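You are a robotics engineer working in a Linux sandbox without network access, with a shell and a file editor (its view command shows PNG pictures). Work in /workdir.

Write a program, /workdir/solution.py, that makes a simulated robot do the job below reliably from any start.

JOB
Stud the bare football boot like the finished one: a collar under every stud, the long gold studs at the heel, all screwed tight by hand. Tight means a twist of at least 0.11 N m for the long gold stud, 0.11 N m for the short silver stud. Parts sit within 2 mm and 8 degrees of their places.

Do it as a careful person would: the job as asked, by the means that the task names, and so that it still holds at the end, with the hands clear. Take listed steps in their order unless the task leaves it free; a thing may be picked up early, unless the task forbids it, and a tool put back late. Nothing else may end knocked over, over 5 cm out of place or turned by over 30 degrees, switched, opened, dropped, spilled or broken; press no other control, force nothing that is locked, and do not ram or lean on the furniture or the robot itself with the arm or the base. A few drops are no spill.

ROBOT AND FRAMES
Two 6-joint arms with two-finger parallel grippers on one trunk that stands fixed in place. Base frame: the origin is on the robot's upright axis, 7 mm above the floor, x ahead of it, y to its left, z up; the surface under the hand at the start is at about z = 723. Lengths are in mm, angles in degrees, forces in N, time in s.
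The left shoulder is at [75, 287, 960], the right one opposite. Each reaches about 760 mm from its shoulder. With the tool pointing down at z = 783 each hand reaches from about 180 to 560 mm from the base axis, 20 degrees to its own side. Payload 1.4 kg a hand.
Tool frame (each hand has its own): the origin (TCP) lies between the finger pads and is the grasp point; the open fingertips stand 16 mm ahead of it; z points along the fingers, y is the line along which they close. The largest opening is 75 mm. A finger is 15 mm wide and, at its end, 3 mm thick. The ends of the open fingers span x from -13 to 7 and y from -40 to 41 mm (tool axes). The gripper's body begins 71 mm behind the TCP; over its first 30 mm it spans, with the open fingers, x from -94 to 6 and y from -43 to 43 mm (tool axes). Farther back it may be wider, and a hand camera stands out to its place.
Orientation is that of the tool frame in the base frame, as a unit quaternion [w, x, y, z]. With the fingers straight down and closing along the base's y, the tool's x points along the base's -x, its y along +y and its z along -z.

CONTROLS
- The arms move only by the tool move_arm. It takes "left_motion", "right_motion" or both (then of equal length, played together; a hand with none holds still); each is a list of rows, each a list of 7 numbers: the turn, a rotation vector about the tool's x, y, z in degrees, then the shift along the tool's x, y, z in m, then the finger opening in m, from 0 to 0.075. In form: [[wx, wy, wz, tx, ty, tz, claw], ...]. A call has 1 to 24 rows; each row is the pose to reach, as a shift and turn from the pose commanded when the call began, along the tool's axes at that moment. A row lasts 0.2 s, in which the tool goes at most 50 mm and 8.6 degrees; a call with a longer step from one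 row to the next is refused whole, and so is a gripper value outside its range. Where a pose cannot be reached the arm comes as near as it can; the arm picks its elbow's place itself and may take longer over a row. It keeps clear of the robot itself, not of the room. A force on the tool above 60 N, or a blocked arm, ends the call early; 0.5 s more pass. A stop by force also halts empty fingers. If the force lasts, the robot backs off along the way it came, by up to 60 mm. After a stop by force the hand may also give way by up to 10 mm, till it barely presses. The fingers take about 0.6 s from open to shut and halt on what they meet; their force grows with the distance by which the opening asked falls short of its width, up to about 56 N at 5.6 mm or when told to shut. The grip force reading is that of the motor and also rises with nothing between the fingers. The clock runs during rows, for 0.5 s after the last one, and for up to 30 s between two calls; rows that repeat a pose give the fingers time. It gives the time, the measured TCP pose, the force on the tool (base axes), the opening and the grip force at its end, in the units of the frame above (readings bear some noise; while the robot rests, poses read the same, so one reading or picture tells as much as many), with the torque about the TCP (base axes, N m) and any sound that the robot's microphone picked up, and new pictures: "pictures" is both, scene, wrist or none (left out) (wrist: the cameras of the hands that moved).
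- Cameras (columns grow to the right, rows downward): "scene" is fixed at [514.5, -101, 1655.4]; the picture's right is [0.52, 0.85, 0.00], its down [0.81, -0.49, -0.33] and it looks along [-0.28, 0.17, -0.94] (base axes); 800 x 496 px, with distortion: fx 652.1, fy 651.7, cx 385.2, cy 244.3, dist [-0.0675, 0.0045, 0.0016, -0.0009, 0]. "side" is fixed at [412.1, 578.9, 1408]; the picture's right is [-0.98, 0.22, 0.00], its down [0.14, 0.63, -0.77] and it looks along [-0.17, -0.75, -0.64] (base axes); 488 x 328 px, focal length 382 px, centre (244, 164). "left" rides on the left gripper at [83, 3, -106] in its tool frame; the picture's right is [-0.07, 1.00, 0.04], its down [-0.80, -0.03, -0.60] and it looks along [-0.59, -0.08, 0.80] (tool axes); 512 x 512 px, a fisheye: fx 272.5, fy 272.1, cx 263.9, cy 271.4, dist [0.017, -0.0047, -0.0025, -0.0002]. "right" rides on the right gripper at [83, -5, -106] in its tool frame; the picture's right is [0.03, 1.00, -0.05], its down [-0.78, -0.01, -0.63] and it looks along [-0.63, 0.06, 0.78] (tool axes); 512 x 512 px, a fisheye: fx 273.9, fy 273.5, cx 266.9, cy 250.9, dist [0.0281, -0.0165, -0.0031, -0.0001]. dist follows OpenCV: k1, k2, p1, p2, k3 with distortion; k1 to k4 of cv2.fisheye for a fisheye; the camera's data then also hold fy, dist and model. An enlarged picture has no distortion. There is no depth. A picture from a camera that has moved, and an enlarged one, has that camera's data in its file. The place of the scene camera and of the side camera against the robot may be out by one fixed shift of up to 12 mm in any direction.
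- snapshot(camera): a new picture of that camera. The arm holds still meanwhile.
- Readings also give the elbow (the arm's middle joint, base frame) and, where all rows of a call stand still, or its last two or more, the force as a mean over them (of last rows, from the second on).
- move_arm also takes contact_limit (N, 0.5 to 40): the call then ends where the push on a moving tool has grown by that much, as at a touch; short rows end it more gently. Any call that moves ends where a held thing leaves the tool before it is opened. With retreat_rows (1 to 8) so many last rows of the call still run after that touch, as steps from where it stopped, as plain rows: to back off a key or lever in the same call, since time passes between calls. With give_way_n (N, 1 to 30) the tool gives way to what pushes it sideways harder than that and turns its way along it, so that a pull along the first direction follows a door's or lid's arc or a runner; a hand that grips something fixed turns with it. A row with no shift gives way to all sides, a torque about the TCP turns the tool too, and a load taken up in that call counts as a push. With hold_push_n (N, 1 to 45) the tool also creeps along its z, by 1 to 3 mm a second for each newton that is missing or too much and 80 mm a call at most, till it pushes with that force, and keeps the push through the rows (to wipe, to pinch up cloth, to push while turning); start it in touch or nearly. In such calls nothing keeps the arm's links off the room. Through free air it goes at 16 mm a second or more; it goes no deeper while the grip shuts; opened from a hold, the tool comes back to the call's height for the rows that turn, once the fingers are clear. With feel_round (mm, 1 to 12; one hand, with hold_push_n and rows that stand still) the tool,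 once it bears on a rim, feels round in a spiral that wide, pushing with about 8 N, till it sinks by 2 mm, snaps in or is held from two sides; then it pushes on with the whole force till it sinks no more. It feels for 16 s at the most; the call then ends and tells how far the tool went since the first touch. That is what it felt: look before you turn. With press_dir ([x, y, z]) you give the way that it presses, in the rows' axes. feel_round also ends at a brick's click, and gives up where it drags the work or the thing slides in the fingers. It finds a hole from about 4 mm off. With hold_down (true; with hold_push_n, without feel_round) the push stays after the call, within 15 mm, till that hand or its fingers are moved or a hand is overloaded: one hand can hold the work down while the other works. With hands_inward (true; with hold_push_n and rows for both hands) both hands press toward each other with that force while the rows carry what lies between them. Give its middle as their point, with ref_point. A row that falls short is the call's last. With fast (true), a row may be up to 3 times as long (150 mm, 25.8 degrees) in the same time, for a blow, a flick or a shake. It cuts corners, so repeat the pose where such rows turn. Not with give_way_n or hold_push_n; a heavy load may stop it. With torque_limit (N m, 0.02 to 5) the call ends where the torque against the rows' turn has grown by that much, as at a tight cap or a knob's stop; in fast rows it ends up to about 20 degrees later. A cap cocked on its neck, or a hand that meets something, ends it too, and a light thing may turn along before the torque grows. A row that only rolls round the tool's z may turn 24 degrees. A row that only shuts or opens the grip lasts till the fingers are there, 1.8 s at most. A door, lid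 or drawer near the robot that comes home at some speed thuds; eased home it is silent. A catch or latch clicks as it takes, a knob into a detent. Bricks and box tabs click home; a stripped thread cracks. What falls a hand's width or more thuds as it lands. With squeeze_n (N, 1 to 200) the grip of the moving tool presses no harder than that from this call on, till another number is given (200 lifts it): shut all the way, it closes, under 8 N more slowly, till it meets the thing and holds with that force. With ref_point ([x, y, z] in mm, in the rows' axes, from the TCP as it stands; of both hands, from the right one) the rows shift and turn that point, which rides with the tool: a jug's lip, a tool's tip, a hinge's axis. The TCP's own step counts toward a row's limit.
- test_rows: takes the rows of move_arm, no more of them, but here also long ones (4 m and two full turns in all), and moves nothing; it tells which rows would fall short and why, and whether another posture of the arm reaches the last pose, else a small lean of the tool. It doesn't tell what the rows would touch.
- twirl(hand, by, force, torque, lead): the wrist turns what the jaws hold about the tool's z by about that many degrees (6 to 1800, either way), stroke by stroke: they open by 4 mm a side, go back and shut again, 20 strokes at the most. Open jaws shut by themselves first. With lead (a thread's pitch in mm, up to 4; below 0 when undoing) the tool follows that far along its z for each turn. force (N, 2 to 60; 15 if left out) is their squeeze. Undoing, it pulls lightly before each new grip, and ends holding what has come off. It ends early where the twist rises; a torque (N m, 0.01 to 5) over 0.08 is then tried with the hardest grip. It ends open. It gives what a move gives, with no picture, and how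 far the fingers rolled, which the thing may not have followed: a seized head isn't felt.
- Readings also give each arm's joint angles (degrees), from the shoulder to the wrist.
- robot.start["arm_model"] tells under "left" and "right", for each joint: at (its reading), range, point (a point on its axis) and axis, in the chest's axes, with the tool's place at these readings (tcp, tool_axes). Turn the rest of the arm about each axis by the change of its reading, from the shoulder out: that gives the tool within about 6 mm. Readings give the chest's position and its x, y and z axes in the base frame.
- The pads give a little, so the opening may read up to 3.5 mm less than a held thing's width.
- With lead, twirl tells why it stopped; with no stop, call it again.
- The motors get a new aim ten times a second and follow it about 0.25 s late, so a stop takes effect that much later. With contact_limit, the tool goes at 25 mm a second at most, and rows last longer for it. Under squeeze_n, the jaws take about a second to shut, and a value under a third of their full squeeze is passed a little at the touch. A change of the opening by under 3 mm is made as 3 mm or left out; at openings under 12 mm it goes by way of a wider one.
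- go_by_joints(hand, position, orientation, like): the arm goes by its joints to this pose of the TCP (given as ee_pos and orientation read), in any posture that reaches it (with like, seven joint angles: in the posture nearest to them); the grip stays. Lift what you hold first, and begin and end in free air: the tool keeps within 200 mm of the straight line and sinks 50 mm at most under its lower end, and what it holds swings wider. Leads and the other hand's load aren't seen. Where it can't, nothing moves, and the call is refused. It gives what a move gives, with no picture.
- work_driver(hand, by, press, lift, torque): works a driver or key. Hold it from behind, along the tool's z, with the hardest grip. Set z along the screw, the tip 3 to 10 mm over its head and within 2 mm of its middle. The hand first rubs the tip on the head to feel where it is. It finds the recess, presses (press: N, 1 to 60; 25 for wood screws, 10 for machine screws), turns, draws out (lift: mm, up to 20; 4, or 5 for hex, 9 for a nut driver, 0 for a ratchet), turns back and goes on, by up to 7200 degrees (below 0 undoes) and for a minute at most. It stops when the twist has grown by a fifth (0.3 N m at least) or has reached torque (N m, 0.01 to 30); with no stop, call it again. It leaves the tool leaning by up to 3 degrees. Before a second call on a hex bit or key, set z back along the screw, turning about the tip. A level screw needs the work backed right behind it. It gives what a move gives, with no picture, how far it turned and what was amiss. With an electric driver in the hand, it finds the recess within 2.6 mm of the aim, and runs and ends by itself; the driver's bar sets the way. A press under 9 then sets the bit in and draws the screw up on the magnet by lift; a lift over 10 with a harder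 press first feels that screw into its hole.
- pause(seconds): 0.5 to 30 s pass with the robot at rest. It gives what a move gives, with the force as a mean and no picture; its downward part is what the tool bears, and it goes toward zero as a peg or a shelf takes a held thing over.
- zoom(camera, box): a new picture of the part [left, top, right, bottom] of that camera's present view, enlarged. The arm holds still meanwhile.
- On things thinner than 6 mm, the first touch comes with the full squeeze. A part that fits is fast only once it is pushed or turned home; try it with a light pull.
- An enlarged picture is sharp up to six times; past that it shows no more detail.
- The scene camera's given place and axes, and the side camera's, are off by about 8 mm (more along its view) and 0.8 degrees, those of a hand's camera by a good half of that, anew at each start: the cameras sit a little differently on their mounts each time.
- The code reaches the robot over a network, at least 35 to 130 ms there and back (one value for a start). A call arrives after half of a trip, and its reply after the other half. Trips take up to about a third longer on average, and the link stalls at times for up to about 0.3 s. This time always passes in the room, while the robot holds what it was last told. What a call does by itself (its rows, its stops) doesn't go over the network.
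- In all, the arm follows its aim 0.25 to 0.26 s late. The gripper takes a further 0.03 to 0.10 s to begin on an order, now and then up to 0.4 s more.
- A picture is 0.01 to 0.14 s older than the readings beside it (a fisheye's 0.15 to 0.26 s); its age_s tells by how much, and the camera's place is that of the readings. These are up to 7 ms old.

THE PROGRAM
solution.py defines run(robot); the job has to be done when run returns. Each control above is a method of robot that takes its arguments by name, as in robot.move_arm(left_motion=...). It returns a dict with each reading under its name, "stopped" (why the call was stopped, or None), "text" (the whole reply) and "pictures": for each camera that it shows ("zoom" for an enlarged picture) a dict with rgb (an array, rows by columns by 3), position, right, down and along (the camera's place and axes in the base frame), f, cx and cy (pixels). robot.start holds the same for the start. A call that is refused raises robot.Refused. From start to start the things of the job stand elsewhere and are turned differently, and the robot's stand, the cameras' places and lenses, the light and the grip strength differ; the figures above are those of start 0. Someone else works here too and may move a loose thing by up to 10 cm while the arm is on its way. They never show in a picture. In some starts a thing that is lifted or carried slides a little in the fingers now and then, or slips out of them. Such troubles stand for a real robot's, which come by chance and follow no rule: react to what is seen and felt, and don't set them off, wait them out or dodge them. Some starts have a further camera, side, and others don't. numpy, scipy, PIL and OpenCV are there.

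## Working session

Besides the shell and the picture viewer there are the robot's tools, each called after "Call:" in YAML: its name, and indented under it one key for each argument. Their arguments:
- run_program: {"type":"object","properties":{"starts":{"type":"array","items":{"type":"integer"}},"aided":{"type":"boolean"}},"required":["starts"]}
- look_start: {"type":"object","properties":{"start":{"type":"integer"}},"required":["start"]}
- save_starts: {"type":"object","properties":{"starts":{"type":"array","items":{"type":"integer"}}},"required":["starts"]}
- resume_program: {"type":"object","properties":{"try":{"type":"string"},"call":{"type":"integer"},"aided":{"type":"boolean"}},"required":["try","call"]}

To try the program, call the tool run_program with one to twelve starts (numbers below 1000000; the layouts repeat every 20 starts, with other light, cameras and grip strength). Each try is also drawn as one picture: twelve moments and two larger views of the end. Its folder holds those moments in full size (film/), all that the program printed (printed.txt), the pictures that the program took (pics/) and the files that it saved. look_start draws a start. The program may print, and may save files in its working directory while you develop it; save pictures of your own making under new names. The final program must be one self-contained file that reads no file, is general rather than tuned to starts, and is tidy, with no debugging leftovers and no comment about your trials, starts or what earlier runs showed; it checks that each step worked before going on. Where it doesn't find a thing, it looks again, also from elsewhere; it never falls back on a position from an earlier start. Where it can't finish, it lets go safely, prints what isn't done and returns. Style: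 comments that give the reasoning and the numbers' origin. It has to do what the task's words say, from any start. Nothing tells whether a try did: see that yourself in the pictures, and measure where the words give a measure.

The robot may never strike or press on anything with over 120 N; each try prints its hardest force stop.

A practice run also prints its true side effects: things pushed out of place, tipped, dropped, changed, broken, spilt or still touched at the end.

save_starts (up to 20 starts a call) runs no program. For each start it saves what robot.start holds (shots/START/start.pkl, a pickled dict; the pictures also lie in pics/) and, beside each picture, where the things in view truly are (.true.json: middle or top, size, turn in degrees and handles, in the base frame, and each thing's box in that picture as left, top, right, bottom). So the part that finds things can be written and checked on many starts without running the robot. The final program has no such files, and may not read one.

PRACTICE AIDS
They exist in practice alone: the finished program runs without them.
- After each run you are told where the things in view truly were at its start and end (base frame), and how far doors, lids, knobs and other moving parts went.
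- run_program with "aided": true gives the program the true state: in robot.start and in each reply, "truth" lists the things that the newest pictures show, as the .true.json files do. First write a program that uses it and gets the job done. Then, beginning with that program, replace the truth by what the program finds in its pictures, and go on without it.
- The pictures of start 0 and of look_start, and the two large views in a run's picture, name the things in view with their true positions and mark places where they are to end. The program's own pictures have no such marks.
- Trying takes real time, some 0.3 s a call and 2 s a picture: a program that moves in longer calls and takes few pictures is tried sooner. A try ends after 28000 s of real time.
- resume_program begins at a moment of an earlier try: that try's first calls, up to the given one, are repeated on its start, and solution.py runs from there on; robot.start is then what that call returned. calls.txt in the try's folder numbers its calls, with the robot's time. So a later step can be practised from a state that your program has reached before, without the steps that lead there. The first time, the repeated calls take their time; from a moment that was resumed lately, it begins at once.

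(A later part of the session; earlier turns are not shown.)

View /tmp/m.png

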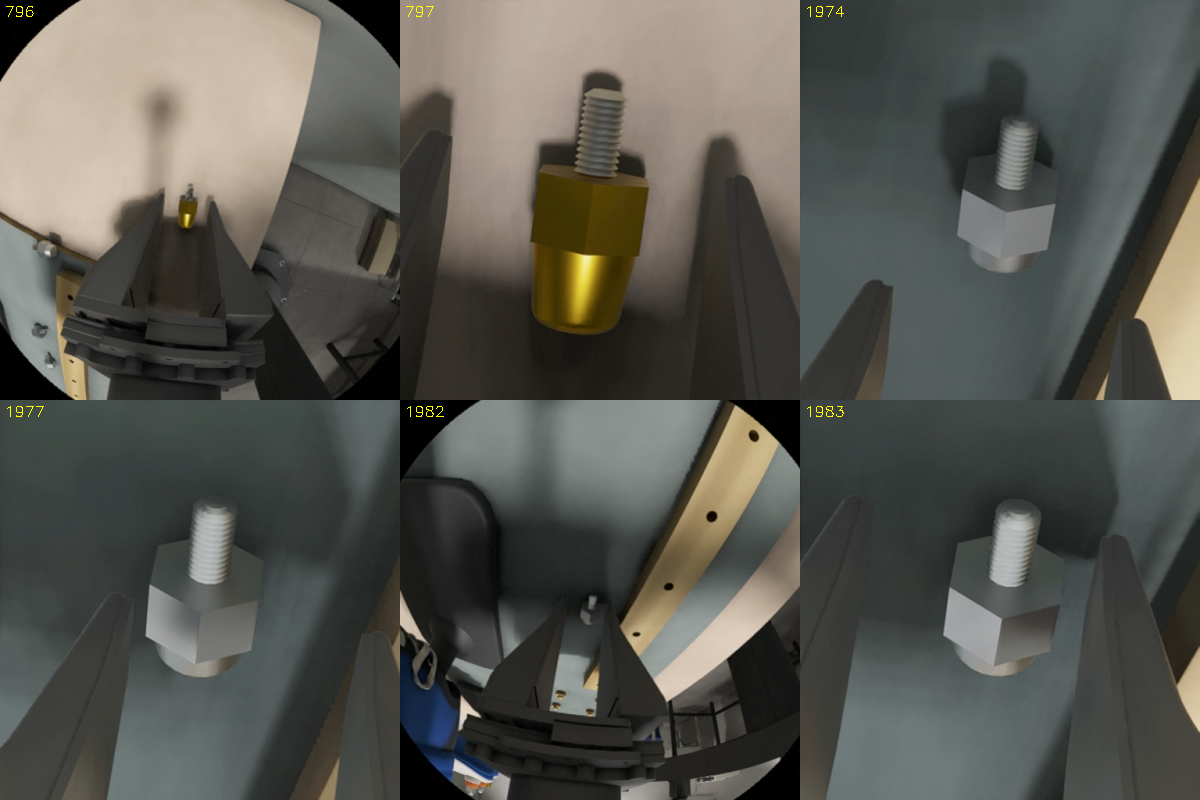

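```bash
cd /workdir && wc -l dev/src/* && cat dev/build.py && cat dev/src/50_arm*
```

```text
   113 dev/src/10_maths.py
   128 dev/src/20_shapes.py
   228 dev/src/30_pictures.py
    63 dev/src/40_chain.py
   202 dev/src/45_calibration.py
   241 dev/src/50_arm.py
   185 dev/src/60_space.py
    74 dev/src/65_parts.py
   301 dev/src/70_bench.py
    78 dev/src/75_search.py
   210 dev/src/80_plans.py
   153 dev/src/85_handling.py
   255 dev/src/90_fitting.py
    85 dev/src/95_job.py
  2316 total
import sys,glob,re
# usage: build.py final -> clean solution.py ; build.py dev [extra files] -> traced solution.py ; build.py lib -> only dev/lib.py
src=''.join(open(f).read() for f in sorted(glob.glob('/workdir/dev/src/*.py')))
clean=re.sub(r'(?m)^ *#P .*\n','',src).rstrip()+'\n'
open('/workdir/dev/lib.py','w').write(clean)
if sys.argv[1]=='final': open('/workdir/solution.py','w').write(clean)
if sys.argv[1]=='dev':
    dev=re.sub(r'(?m)^( *)#P ',r'\1',src).replace('def run(robot)','def main(robot)')
    open('/workdir/solution.py','w').write(dev+''.join(open(f).read() for f in ['/workdir/dev/rec.py']+sys.argv[2:]))
# ---------------------------------------------------------------------------------------------
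# Moving a soft arm exactly
# ---------------------------------------------------------------------------------------------


class Setback(Exception):
    """A step did not work out; the job looks again and tries anew."""


class Slip(Setback):
    """The fingers have lost what they held."""


class Arm:
    """Drives one arm joint by joint, through the poses that move_arm takes.

    A joint sticks till its aim is some way ahead, so every aim leads by that joint's friction.
    When it breaks free it jumps by about half a degree, which is millimetres at the fingers;
    smaller steps are made by kicks that last one row. Both figures are tuned as the arm works.
    """

    PLAY = np.array([0.15, 0.03, 0.02, 0.015, 0.04, 0.02])  # how far a motor can be from its link, either way
    GEAR_LOSS = np.array([0, 0.09, 0.11, 0.45, 0.45, 0.45])  # degrees more of friction for a N m of load
    STIFFNESS = np.radians([80, 80, 80, 10, 10, 10])  # N m a degree
    KICK_GAIN = np.array([0.45, 0.55, 0.55, 0.4, 0.35, 0.5])  # degrees moved for a degree more of kick
    MARGIN = 4  # degrees kept from the ends of a joint's range, for the lead and the kicks

    def __init__(self, robot, hand, calibration):
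        self.robot, self.hand, self.calibration = robot, hand, calibration
        self.chain = calibration.chains[hand]
        # One row for each way that a joint can go.
        self.friction = np.array([[0.42, 0.58, 0.52, 0.65, 0.8, 0.8], [0.42, 0.42, 0.2, 0.55, 0.8, 0.8]])
        self.kick = np.array([[0.8, 0.95, 0.7, 0.6, 1.1, 0.95], [0.8, 0.65, 0.45, 0.55, 1.1, 0.95]])
        self.sides = np.ones(6)  # the way that each joint went last
        self.idle_twists = [0.1] * 5  # torques read while a stud turns freely; at first, the wrist's friction
        self.balked = []  # postures in which the robot would not go on
        self.angles = self.anchor = self.chain.zero
        self.read(robot.start)
        self.aim, self.opening = self.measured, min(self.width, 75)

    def read(self, reply):
        """Joint angles come rounded to 0.1 degrees; the tool's pose sharpens them."""
        w, *vector = reply[self.hand + "_orientation"]
        self.measured = pose(Rotation.from_quat([*vector, w]).as_matrix(), reply[self.hand + "_ee_pos"])
        motors = np.array(reply[self.hand + "_joint angles"])[JOINTS]
        tool, slopes = self.chain.slopes(motors)
        weighted = slopes.T / np.square([0.12, 0.12, 0.12, 0.07, 0.07, 0.07])
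        motors += np.linalg.solve(weighted @ slopes + np.eye(6) / 0.03 ** 2,
                                  weighted @ step_between(tool, self.measured))
        angles = np.clip(self.angles, motors - self.PLAY, motors + self.PLAY)
        anchor = np.clip(self.anchor, angles - 0.7, angles + 0.7)  # going to and fro on the spot is no travel
        self.calibration.moved(self.hand, anchor - self.anchor)
        self.angles, self.anchor, self.width, self.reply = angles, anchor, reply[self.hand + "_grip_width"], reply

    @property
    def grip(self):
        return self.calibration.grip(self.hand, self.angles)

    @property
    def gap(self):
        """The opening in the board's millimetres."""
        return self.width / self.calibration.scale

    @property
    def outward(self):
        """The level direction away from the shoulder."""
        return unit(np.cross(self.slopes()[3:, 1], Z))

    def fingers(self, detail=0):
        return [Thing(shapes[detail], self.grip @ shift(side * self.gap / 2 * Y)) for side, shapes in FINGERS.items()]

    def solve(self, grips, spare=0):
        """Joint angles for grip frames, with so many degrees to spare; NaN where there are none."""
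        angles = self.calibration.solve(self.hand, grips)
        # Near a straight elbow or a folded wrist, small steps of the tool take large ones of the joints.
        low = self.chain.low + self.MARGIN + [0, 0, 24, 0, 12, 0] + spare
        high = self.chain.high - self.MARGIN - [0, 0, 12, 0, 12, 0] - spare
        return np.where(((angles > low) & (angles < high)).all(-1, keepdims=True), angles, np.nan)

    def slopes(self, point=(0, 0, 0), angles=None):
        """The step, in the board's axes, of a point of the grip frame for a degree of each joint."""
        angles = self.angles if angles is None else angles
        slopes = self.chain.slopes(angles + self.calibration.bend(self.hand, angles), PAD_CORNER + point)[1]
        back = axes_of(self.calibration.on_board(pose()))
        return np.concatenate([back @ slopes[..., :3, :] / self.calibration.scale, back @ slopes[..., 3:, :]], -2)

    def resting(self, angles):
        """An aim that moves nothing: midway between the two that would."""
        return angles + (self.friction[1] - self.friction[0]) / 2

    def leading(self, angles, kicking=False):
        """An aim that draws each joint on to its angle, the way that it is going, or that just kicks it free."""
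        table, stickiness = (self.kick, 1.4) if kicking else (self.friction, 1)
        drag = stickiness * self.GEAR_LOSS * np.abs(self.chain.load(angles))
        return angles + self.sides * (self.PLAY + np.where(self.sides > 0, table[1], table[0]) + drag)

    def pressing(self, force, angles):
        """How far the aims must lie beyond the joints for the grip to bear down with a force."""
        return -force * np.degrees(self.slopes(angles=angles)[..., 2, :]) / 1000 / self.STIFFNESS

    def take_pose(self, tool):
        """Goes to a pose of the base frame. Rows count from the last aim, and this makes it known."""
        x, y, z, w = Rotation.from_matrix(axes_of(tool)).as_quat().tolist()
        reply = self.robot.go_by_joints(hand=self.hand, position=place_of(tool).tolist(), orientation=[w, x, y, z])
        self.read(reply)
        self.aim = self.measured if reply["stopped"] else tool

    def play(self, steps, **options):
        """One call of move_arm, with steps that count from the last aim."""
        rows = np.c_[turn_of(axes_of(steps)), place_of(steps) / 1000, np.full(len(steps), self.opening / 1000)]
        reply = self.robot.move_arm(**{self.hand + "_motion": rows.tolist()}, **options)
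        self.read(reply)
        if reply["stopped"] or "out of reach" in reply["text"]:
            #P P('BALK', self.angles, [l for l in reply['text'].split('\n') if not l.startswith(('time','left_','right_','chest'))])
            self.aim = self.measured
            if not reply["stopped"]:
                self.balked.append(self.angles)
                self.take_pose(self.measured)
            elif self.opening == 0 and self.gap < 4:
                raise Slip(f"the {self.hand} hand has lost its hold")
            raise Setback(f"the {self.hand} arm did not get to its aim: {reply['stopped'] or 'out of reach'}")
        self.aim = self.aim @ steps[-1]

    def send(self, aims):
        """Plays joint aims, one a row. A step beyond a row's 50 mm or 8.6 degrees is divided."""
        tools = [self.aim]
        for tool in self.chain.forward(np.clip(aims, self.chain.low + 0.5, self.chain.high - 0.5)):
            step = step_between(tools[-1], tool)
            parts = int(max(norm(step[:3]) / 48, norm(step[3:]) / 8.3)) + 1
            tools.extend(nudge(tools[-1], np.outer(np.arange(1, parts + 1) / parts, step)))
        for first in range(1, len(tools), 24):
            self.play(inverse(self.aim) @ np.array(tools[first:first + 24]))

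    def relax(self):
        self.send([self.resting(self.angles)])

    def set_fingers(self, gap, squeeze=200):
        self.opening = float(np.clip(gap * self.calibration.scale, 0, 75))
        for _ in range(3):
            self.play(pose()[None], squeeze_n=squeeze)
            if abs(self.width - self.opening) < 1.5 or self.reply[self.hand + "_grip_force"] > min(0.7 * squeeze, 30):
                break

    def follow(self, path, pace=1.0, press=None):
        """Goes through a list of joint angles, easing in and out; at pace 1, with 150 mm a second.
        A move in touch with something names the force, if only 0, with which to press down."""
        corners = np.vstack([self.angles, path])
        fine = np.vstack([corners[:1], *(np.linspace(a, b, 9)[1:] for a, b in zip(corners, corners[1:]))])
        tools = self.chain.forward(fine)
        steps = step_between(tools[:-1], tools[1:])
        rows = np.max([norm(steps[:, :3]) / 30, norm(steps[:, 3:]) / 6, np.abs(np.diff(fine, axis=0)).max(1) / 8], 0)
        clock = np.r_[0, np.cumsum(rows / pace + 1e-9)]
        calls = np.linspace(0, clock[-1], int(clock[-1] / 17) + 2)  # with the easing, 17 rows fill a call
        for begin, end in zip(calls, calls[1:]):
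            speeds = np.convolve(np.ones(int(end - begin) + 1), np.ones(3))
            times = begin + (end - begin) * np.r_[0, np.cumsum(speeds)] / speeds.sum()
            angles = np.column_stack([np.interp(times, clock, joint) for joint in fine.T])
            aims = []
            for row in range(1, len(angles)):
                trend = angles[min(row + 1, len(angles) - 1)] - angles[max(row - 2, 0)]
                self.sides = np.where(np.abs(trend) > 0.04, np.sign(trend), self.sides)
                aims.append(np.where(np.abs(trend) > 0.04, self.leading(angles[row]), self.resting(angles[row])))
            aims = np.array(aims + [aims[-1], self.resting(angles[-1])])
            self.send(aims + self.pressing(press or 0, np.vstack([angles[1:], angles[-1], angles[-1]])))
            if press is None:
                short = np.clip((angles[-1] - self.angles) * self.sides, -0.5, 0.5) * (np.abs(trend) > 0.3)
                self.friction[np.int32(self.sides > 0), range(6)] += 0.2 * short
                self.friction = np.clip(self.friction, -0.2, 1.6)

    def jog(self, step):
        """Moves the joints by a small step; those with none stay stuck where they are."""
        if np.abs(step).max() > 1.8:
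            self.follow([self.angles + step], 0.3)
            return
        step = step / max(1, np.abs(step).max() / 0.9)
        if step[1] * step[2] > 0:  # kicked the same way at once, shoulder and elbow would need more than a row
            self.jog(step * [0, 0, 1, 0, 0, 0])
            step[2] = 0
        size, before, self.sides = np.abs(step), self.angles, np.where(step, np.sign(step), self.sides)
        rest = self.resting(before + step / 2)
        kick = self.leading(before, kicking=True) + step / self.KICK_GAIN
        self.send([np.where(size > 0, kick, rest), rest])
        short = np.clip(size - (self.angles - before) * self.sides, -0.3, 0.3)
        stuck = short > 0.75 * size
        self.kick[np.int32(self.sides > 0), range(6)] += (0.4 * short / self.KICK_GAIN + 0.06 * stuck) * (size > 0)
        self.kick = np.clip(self.kick, -0.2, 2.2)

    def best_step(self, error, slopes):
        """The joint step that best removes an error. Each joint that moves adds its own scatter
        (about 0.07 degrees and a quarter of its step), so as few move as will do."""
        best = (np.inf, None)
        noise = (slopes ** 2).sum(0)
        for moving in itertools.product((1, 0), repeat=6):
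            used = slopes * moving
            step = np.linalg.solve(used.T @ used + np.diag(0.003 * noise + 1e-6), used.T @ error)
            scatter = np.square([0.12, 0.08, 0.07, 0.07, 0.08, 0.08]) + np.minimum(step ** 2 / 16, 0.04)
            cost = np.square(used @ step - error).sum() + (noise * scatter) @ moving
            if any(moving) and cost < best[0]:
                best = (cost, step)
        return best[1]

    def miss(self, goal, tolerance, axes, rider):
        """How many tolerances a frame that rides on the grip is from its goal, and the joints' effect on that."""
        weight = np.kron(np.eye(2), axes.T) / np.array(tolerance)[:, None]
        return weight @ step_between(self.grip @ rider, goal), weight @ self.slopes(place_of(rider))

    def settle(self, goal, tolerance, axes=np.eye(3), rider=np.eye(4), tries=14):
        """Jogs till the rider is within the tolerances (along and about the axes) of its goal.
        Gives how many tolerances it is off."""
        urgency, kick = np.ones(6), self.kick.copy()
        for _ in range(tries):
            error, slopes = self.miss(goal, tolerance, axes, rider)
            if np.abs(error).max() <= 1:
                break
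            self.jog(self.best_step(urgency * error, urgency[:, None] * slopes))
            urgency[3:] *= np.where(np.abs(error[3:]) > 1, 1.5, 1)  # a turn that stays wrong takes the coarser joints
        self.kick = np.minimum(self.kick, kick + 0.15)  # a joint may only have stuck because the hand was in touch
        #P P('    settle', _, self.miss(goal, tolerance, axes, rider)[0] * tolerance)
        return np.abs(self.miss(goal, tolerance, axes, rider)[0]).max()

    def path(self, grips):
        """The joint angles for grip frames that were planned before; they may use up half the margin."""
        angles = self.solve(grips, spare=-self.MARGIN / 2)
        if np.isnan(angles).any():
            raise Setback(f"the {self.hand} arm cannot reach that far")
        return angles

    def sink(self, distance, ahead=0):
        """Lowers the grip with the shoulder alone, and swings it ahead with the wrist: joints that
        stay stuck cannot spoil the aim. Where it is held up, the arm presses with 0.3 N for each mm."""
        slopes = self.slopes()[:3, [1, 3]]
        step = np.linalg.lstsq(slopes, distance * unit(slopes[:, 0]) + ahead * self.outward, rcond=None)[0]
        self.follow([self.angles + step @ np.eye(6)[[1, 3]]], 0.1, press=0)

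    def glide(self, goal, pace=0.3, press=None):
        """Takes the grip frame straight to a goal."""
        step = step_between(self.grip, goal)
        parts = int(max(norm(step[:3]) / 10, norm(step[3:]) / 5)) + 1
        self.follow(self.path(nudge(self.grip, np.outer(np.arange(1, parts + 1) / parts, step))), pace, press)
```

```bash
cd /workdir && cat dev/src/90_* dev/src/95_*
```

```text
# ---------------------------------------------------------------------------------------------
# Fitting collars and studs
# ---------------------------------------------------------------------------------------------

LEAD = 0.8  # mm a turn, as on any M5 thread
TIGHT = 0.16  # N m: the 0.11 that is asked for, and twice the scatter of the reading
BRISK = 1.35  # the pace at which a stroke takes nearly the 8.6 degrees that a row allows


def see_fitted(bench, socket, shape, height):
    """Looks at the part that should be on a socket at about that height; None if it is not there or not upright."""
    picture = bench.look(bench.sockets[socket] + (height + 4) * Z)
    at = bench.sockets[socket] + height * Z
    ahead = unit((at - place_of(picture.frame)) * [1, 1, 0])
    spins = [0] if shape is COLLAR else range(0, 60, 6)
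    _, guess, moved = picture.best_match([Thing(shape, pose(about(Z, spin), at)) for spin in spins], 5)
    part = picture.fit(picture.slid(guess, moved, ahead), [0.1, 0.5, 1, 4, 2, 10], np.c_[ahead, np.cross(Z, ahead), Z])
    #P A = np.c_[ahead, np.cross(Z, ahead), Z]; free = picture.fit(part, [2, .5, 1, 1, 1, 3], A)
    #P P('    fitted', shape.name[:6], picture.evidence(part), (place_of(part.frame) - bench.sockets[socket]) @ A, np.degrees(part.axis @ A)[:2], 'free', (place_of(free.frame) - bench.sockets[socket]) @ A)
    off = norm((place_of(part.frame) - at)[:2])
    return part if picture.evidence(part) > SEEN / 2 and off < 2 and part.axis[2] > np.cos(np.radians(8)) else None


def collar_sits(bench, socket):
    collar = see_fitted(bench, socket, COLLAR, 0)
    return collar and abs(height_of(collar)) < 1.5


def height_of(thing):
    """How far it is over the sockets."""
    return thing.frame[2, 3] - SOCKETS[0, 2]


def bring(bench, socket, count):
    """Takes the held part near its socket. Gives a grip frame in which its lower end is on the bush, and
    from which the hand can go on clockwise through so many poses."""
    held, grip = bench.held, pose(attitude(0, hold_of(bench.held) + LEANS[bench.held.shape]))
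    grip = shift(BUSH.top * Z - carry(grip @ held.frame, held.shape.bottom * Z)) @ grip
    grips = swing(bench, bench.working, socket, grip, count).grips
    #P P(' bring', socket, held.shape.name, 'hold', hold_of(held), 'run', len(grips), 'corner', place_of(grip))
    if len(grips) < count:
        raise Setback(f"the {held.shape.name} cannot be brought to its socket the way it is held")
    grip = stretch(bench, socket, grips, count)[0]
    bench.approach(grip, [held])
    return grip


def lower_onto(bench, socket, grip, offset, leeway):
    """Lines the held part up over the bush, by eye, and lets it down. It is to land at an offset from
    the bush's middle, give or take the leeway ahead and sideways."""
    arm, as_taken, shape, (ahead, side, _) = bench.working, bench.held, bench.held.shape, level_axes(grip).T
    up, hover = -unit(arm.slopes(angles=arm.path(grip))[:3, 1]), 5 if shape is COLLAR else 8
    axes = np.c_[unit(np.cross(side, up)), unit(np.cross(up, np.cross(side, up))), up]
    for look in range(12):
        see_held(bench, as_taken)
        top, end = bench.sockets[socket] + BUSH.top * Z + offset, bench.held.frame @ shift(shape.bottom * Z)
        goal = pose(attitude(yaw_of(ahead), hold_of(bench.held) + LEANS[shape]) @ axes_of(end), top + hover * up)
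        off = (place_of(arm.grip @ end) - top) @ axes
        #P P('   off', off)
        if off[2] < hover - 3:  # it might catch on the bush or in the collar
            arm.sink(off[2] - hover - 2)
        elif norm(step_between(arm.grip @ end, goal)[:5] / [11, 11, 11, 5, 5]) > 1:  # a shorter glide would overshoot
            arm.glide(shift(up) @ goal @ inverse(end), 0.25)
        elif norm(off[:2] / leeway) > 1 + look / 5:
            arm.settle(goal, [*leeway, 1.5, 2.5, 2, 5], axes, end, tries=7)
        else:
            break
    else:
        raise Setback(f"a {shape.name} could not be lined up with its socket")
    arm.sink(off[2] + (7 if shape is COLLAR else 4))
    #P P('   down', (place_of(arm.grip @ end) - top + offset) @ level_axes(grip))
    check_grip(bench)


def slides_on(bench, socket):
    """Pushes a collar that leans on the bush's near edge ahead. That edge then lies in its bore and
    guides it; let straight down, it would have to be right to within 0.3 mm."""
    for push in range(3):
        if push:
            bench.working.sink(7, ahead=1.5)
        collar, top = bench.carried, bench.sockets[socket] + BUSH.top * Z
        #P P('   slid', (place_of(collar.frame) - top) @ level_axes(bench.working.grip), bench.working.grip[2, 3] - SOCKETS[0, 2])
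        if norm((place_of(collar.frame) - top)[:2]) > 3.5:
            return False
        if height_of(collar) < BUSH.top - (1.7 if push else 2.5):  # by leaning alone it gets 1 to 2 mm down
            return True
    return bench.working.grip[2, 3] < SOCKETS[0, 2] + 1  # it is caught, but the fingertips bear on the socket


def fit_collar(bench, socket):
    arm, grip = bench.working, bring(bench, socket, 1)
    for aside in (0, 0.7, -0.7):
        lower_onto(bench, socket, grip, aside * grip[:3, 1] - 1.2 * arm.outward, [0.6, 0.25])
        if slides_on(bench, socket):
            break
        arm.sink(-8)
    else:
        raise Setback("a collar does not go over its bush")
    bench.fitted[socket, COLLAR], bench.held = Thing(COLLAR, shift(bench.sockets[socket] - SINK * Z)), None
    arm.relax()
    arm.set_fingers(OPEN)
    if not collar_sits(bench, socket):
        del bench.fitted[socket, COLLAR]
        raise Setback("a collar did not stay on its socket")


def comes_off(bench, socket):
    """A light pull on a gripped stud: the soft arm makes a few newtons of an aim that lies 8 mm higher."""
    arm, before = bench.working, bench.working.grip
    arm.sink(-8)
    #P P('   pull', step_between(before, arm.grip), arm.gap)
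    if step_between(before, arm.grip)[2] < 4:
        arm.relax()
        return False
    bench.held = as_held(bench.fitted.pop((socket, STUDS[socket])), before)
    return True


def start_thread(bench, socket):
    """Stands the held stud on its bush and turns it, pressing lightly, till the thread has caught."""
    arm, shape, grip = bench.working, bench.held.shape, bring(bench, socket, 7)
    for ahead in (0, 1.2, -1.2, 2.4, -2.4):  # along the line of sight, where the camera is least sure
        if not collar_sits(bench, socket):  # a stud that misses can flick it off
            bench.loose.append(bench.fitted.pop((socket, COLLAR)))
            raise Setback("a collar is gone from its socket")
        lower_onto(bench, socket, grip, ahead * level_axes(grip)[:, 0], [0.35, 0.25])
        held, tip = bench.held, carry(bench.carried.frame, shape.bottom * Z)
        if tip[2] < SOCKETS[0, 2] + BUSH.top + 2.2:  # or it has landed on the collar
            # From here on the stud may be fast, and whatever goes wrong, the hand must let go before it leaves.
            bench.fitted[socket, shape], bench.held = bench.carried, None
            #P g = arm.grip
            arm.follow(arm.path(pose(about(Z, -10.0 * np.arange(1, 7)), tip) @ shift(-tip) @ arm.grip), press=3)
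            #P P('   turned', carry(arm.grip @ inverse(g), tip) - bench.sockets[socket] - BUSH.top * Z, arm.gap)
            if not comes_off(bench, socket):
                return
            bench.held = held
        arm.sink(-25)
    raise Setback(f"the thread of a {shape.name} does not catch")


def fit_part(bench, socket, shape):
    """Puts the held part on its socket. One that is lost on the way may have dropped there, straight
    or askew; it is then taken up again for the next try."""
    try:
        (fit_collar if shape is COLLAR else start_thread)(bench, socket)
    except Setback as trouble:
        #P P('  trouble', trouble)
        arm, part = bench.working, set_on(shape, bench.sockets[socket])
        if (socket, shape) not in bench.fitted and (arm.gap < 4 or not bench.held):
            bench.held = None
            bench.loose.append(part)
            arm.set_fingers(OPEN)
            grasp = best_grasp(bench, arm, part, holds_for(part))
            if grasp:
                bench.approach(grasp.grip, [part], grasp.gap)
                if has_its_colour(bench.look(part.waist), part):
                    pick_up(bench, grasp)
        elif bench.held and norm(bench.carried.waist - part.waist) < 12:
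            arm.sink(-12)  # straight up, or it would drag the boot along
        raise trouble


def tighten(arm, stroke):
    """Turns the gripped stud in steps of 5 degrees till it stands fast, so that its corners force the jaws
    apart or off it. Gives the greatest twist on it, or None if it ran free. Joint friction shows in the
    torque, so the readings taken while it runs free are the zero."""
    path, closed, twist = arm.path(stroke), arm.gap, 0
    for before, after in zip(path, path[1:]):
        arm.sides = np.sign(after - before)
        for angles in ((before + after) / 2, after):
            with suppress(Slip):
                arm.send([arm.leading(angles) + arm.pressing(0.7, angles)])  # or the pads ride up off the flats
            reading = arm.reply[arm.hand + "_moment"][2]
            twist, closed = max(twist, reading - np.median(arm.idle_twists)), min(closed, arm.gap)
            #P TW.append((reading, float(round(arm.gap, 1))))
            if not HEX_FLATS - 2.5 < arm.gap < closed + 0.55 or twist > 2 * TIGHT:
                arm.relax()
                return twist
            arm.idle_twists.append(reading)
    return None


def go_to_stud(bench, socket):
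    """Has a hand that can turn the started stud go there. Gives its stroke, with the socket for its origin."""
    stud = bench.fitted[socket, STUDS[socket]]
    for arm in (bench.working, bench.other(bench.working)):
        bench.take_up(arm)
        arm.set_fingers(OPEN)
        stroke = best_stroke(bench, arm, socket)
        if stroke is not None:
            #P P(' stroke', arm.hand, len(stroke), np.degrees(np.arcsin(-stroke[0][2, 0])), yaw_of(level_axes(stroke[0])[:, 0]))
            if norm(place_of(arm.grip) - stud.waist) > 12:
                grip = shift(bench.sockets[socket] + 2 * Z) @ stroke[0]
                bench.approach(grip, [stud])
                come_down(bench, grip, stud)
            return stroke
    raise Setback(f"no hand can turn a {stud.shape.name}")


def screw_down(bench, socket):
    """Runs a started stud down stroke by stroke, and tightens it."""
    poses = go_to_stud(bench, socket)
    arm, shape, turns = bench.working, STUDS[socket], len(poses) // 6 / 6
    height = height_of(bench.fitted[socket, shape])
    heights, lift, squeeze, home = [], 0, 35, bench.sockets[socket]

    def stroke():
        return shift(bench.sockets[socket] + (max(height + 2 - TURNING_HEIGHT, 0) + lift) * Z) @ poses

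    for _ in range(int(12 / turns)):  # twice the turns that the thread has left
        arm.set_fingers(OPEN)
        back = np.arange(norm(step_between(arm.grip, stroke())).argmin(), -1, -1)
        arm.follow(arm.path(shift(np.outer(np.minimum(back, 2), Z)) @ stroke()[back]), BRISK)
        stud = see_fitted(bench, socket, shape, height)
        if stud:
            bench.fitted[socket, shape], height = stud, height_of(stud)
        heights.append(height)
        stalled = not stud or (len(heights) > 1 / turns and heights[-1 - round(1 / turns)] - height < LEAD / 3)
        running = height - SEAT > LEAD * turns + 0.15 and not stalled
        arm.settle(stroke()[0], [1.3, 1.1, 1.2, 3, 3, 4] if running else [1, 0.8, 1, 2, 2, 3], level_axes(poses[0]))
        arm.set_fingers(0, 12 if running else squeeze)
        #P P('   closed', arm.gap, 'height', height, running, arm.reply['time'])
        if arm.gap < 4:
            del bench.fitted[socket, shape]
            raise Setback(f"a {shape.name} is not on its socket")
        if arm.gap > HEX_CORNERS + 0.5 and lift < 2:  # the fingertips have caught the collar
            lift += 0.5
        elif stalled and comes_off(bench, socket):
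            raise Setback(f"the thread of a {shape.name} has not caught")
        elif running:
            # No stroke is quite round, and the light boot would creep along if they did not draw it back.
            way = np.linspace(0, np.clip(0.7 * (home - bench.sockets[socket]), -3, 3), len(poses))
            with suppress(Slip):
                arm.follow(arm.path(shift(way) @ stroke())[1:], BRISK, press=1)
            #P P('   ran', step_between(stroke()[-1], arm.grip)[:3], arm.gap, arm.reply[arm.hand + '_moment'][2])
            height -= LEAD * turns
        elif (twist := tighten(arm, stroke())) is not None:
            #P P('   tighten', twist, np.array(TW[-6:]).T.tolist(), len(TW), np.median(arm.idle_twists)); TW.clear()
            if twist >= TIGHT:
                return twist
            squeeze = 55
    raise Setback(f"a {shape.name} does not get tight")


def check_seat(bench, socket):
    """Lets go of a tight stud and makes sure that it is down on its collar."""
    shape = STUDS[socket]
    bench.working.set_fingers(OPEN)
    stud = see_fitted(bench, socket, shape, SEAT)
    collar = bench.fitted[socket, COLLAR]
    if not (stud and abs(height_of(stud) - SEAT) < 1 and has_its_colour(bench.look(collar.waist), collar, if_hidden=True)):
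        raise Setback(f"a {shape.name} stands fast, but not on its collar")
    bench.fitted[socket, shape] = stud


# ---------------------------------------------------------------------------------------------
# The job
# ---------------------------------------------------------------------------------------------

NAMES = [f"{row} {place}" for row in ("far", "near") for place in ("heel", "middle", "toe")]
PATIENCE = 6  # setbacks at one step before it is left undone


def take_stock(bench):
    """Gets the hands out of the way and finds the board and the loose parts."""
    arm = bench.working or bench.arms["right"]
    if arm.gap < 4:
        bench.held = None
    if not bench.held and arm.opening == 0:
        arm.set_fingers(OPEN)
    bench.take_up(arm)
    search_from_above(bench)


def do_step(bench, socket, shape, setbacks):
    if (socket, shape) not in bench.fitted:
        # A part that is still in the hand gets a second try if its hold will do; after that it is taken afresh.
        if bench.held and not (bench.held.shape is shape and setbacks % 2 and sits_well(bench)
                               and ease(bench, bench.working, socket, shape, hold_of(bench.held))):
            set_aside(bench, socket)
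        if not bench.held:
            fetch(bench, socket, shape)
        fit_part(bench, socket, shape)
    if shape is not COLLAR:
        twist = screw_down(bench, socket)
        check_seat(bench, socket)
        bench.tight.add(socket)
        print(f"{NAMES[socket]}: {shape.name} on its collar, twisted with {twist:.2f} N m")


def steps_left(bench):
    """Collars before studs, and far sockets first, so that the hand need not reach over a stud."""
    order = np.argsort(-norm(SOCKETS - bench.shoulder(bench.arms["right"])))
    return ([(socket, COLLAR) for socket in order if (socket, COLLAR) not in bench.fitted]
            + [(socket, STUDS[socket]) for socket in order if socket not in bench.tight])


def do_job(bench):
    setbacks, up_to_date = Counter(), False
    while True:
        steps = [(socket, shape) for socket, shape in steps_left(bench)
                 if setbacks[socket, shape] < PATIENCE and (shape is COLLAR or (socket, COLLAR) in bench.fitted)]
        if not steps:
            return
        try:
            #P P('STEP', steps[0][0], steps[0][1].name, 'time', bench.arms['right'].reply['time'])
            if not up_to_date:
                take_stock(bench)
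            do_step(bench, *steps[0], setbacks[steps[0]])
            up_to_date = True
        except (Setback, bench.robot.Refused) as trouble:
            print(f"{NAMES[steps[0][0]]}: {trouble}")
            #P P('SETBACK', trouble); LIMIT(sum(setbacks.values()))
            setbacks[steps[0]] += 1
            up_to_date = False


def stand_clear(bench):
    """Puts down what is still held, lets go and folds the arms."""
    arm = bench.working
    try:
        if bench.held and arm.gap > 4:
            set_aside(bench, 0)
        arm.set_fingers(OPEN)
        bench.park(arm)
    except (Setback, bench.robot.Refused) as trouble:
        print(f"The {arm.hand} hand is not back at rest: {trouble}")


def run(robot):
    bench = Bench(robot)
    try:
        bench.begin()
        do_job(bench)
    except (Setback, robot.Refused) as trouble:
        print(trouble)
    if bench.working:
        stand_clear(bench)
    undone = [f"{NAMES[socket]} {shape.name}" for socket, shape in steps_left(bench)]
    print("Not done: " + ", ".join(undone) if undone else "All six studs are on their collars and tight.")
```

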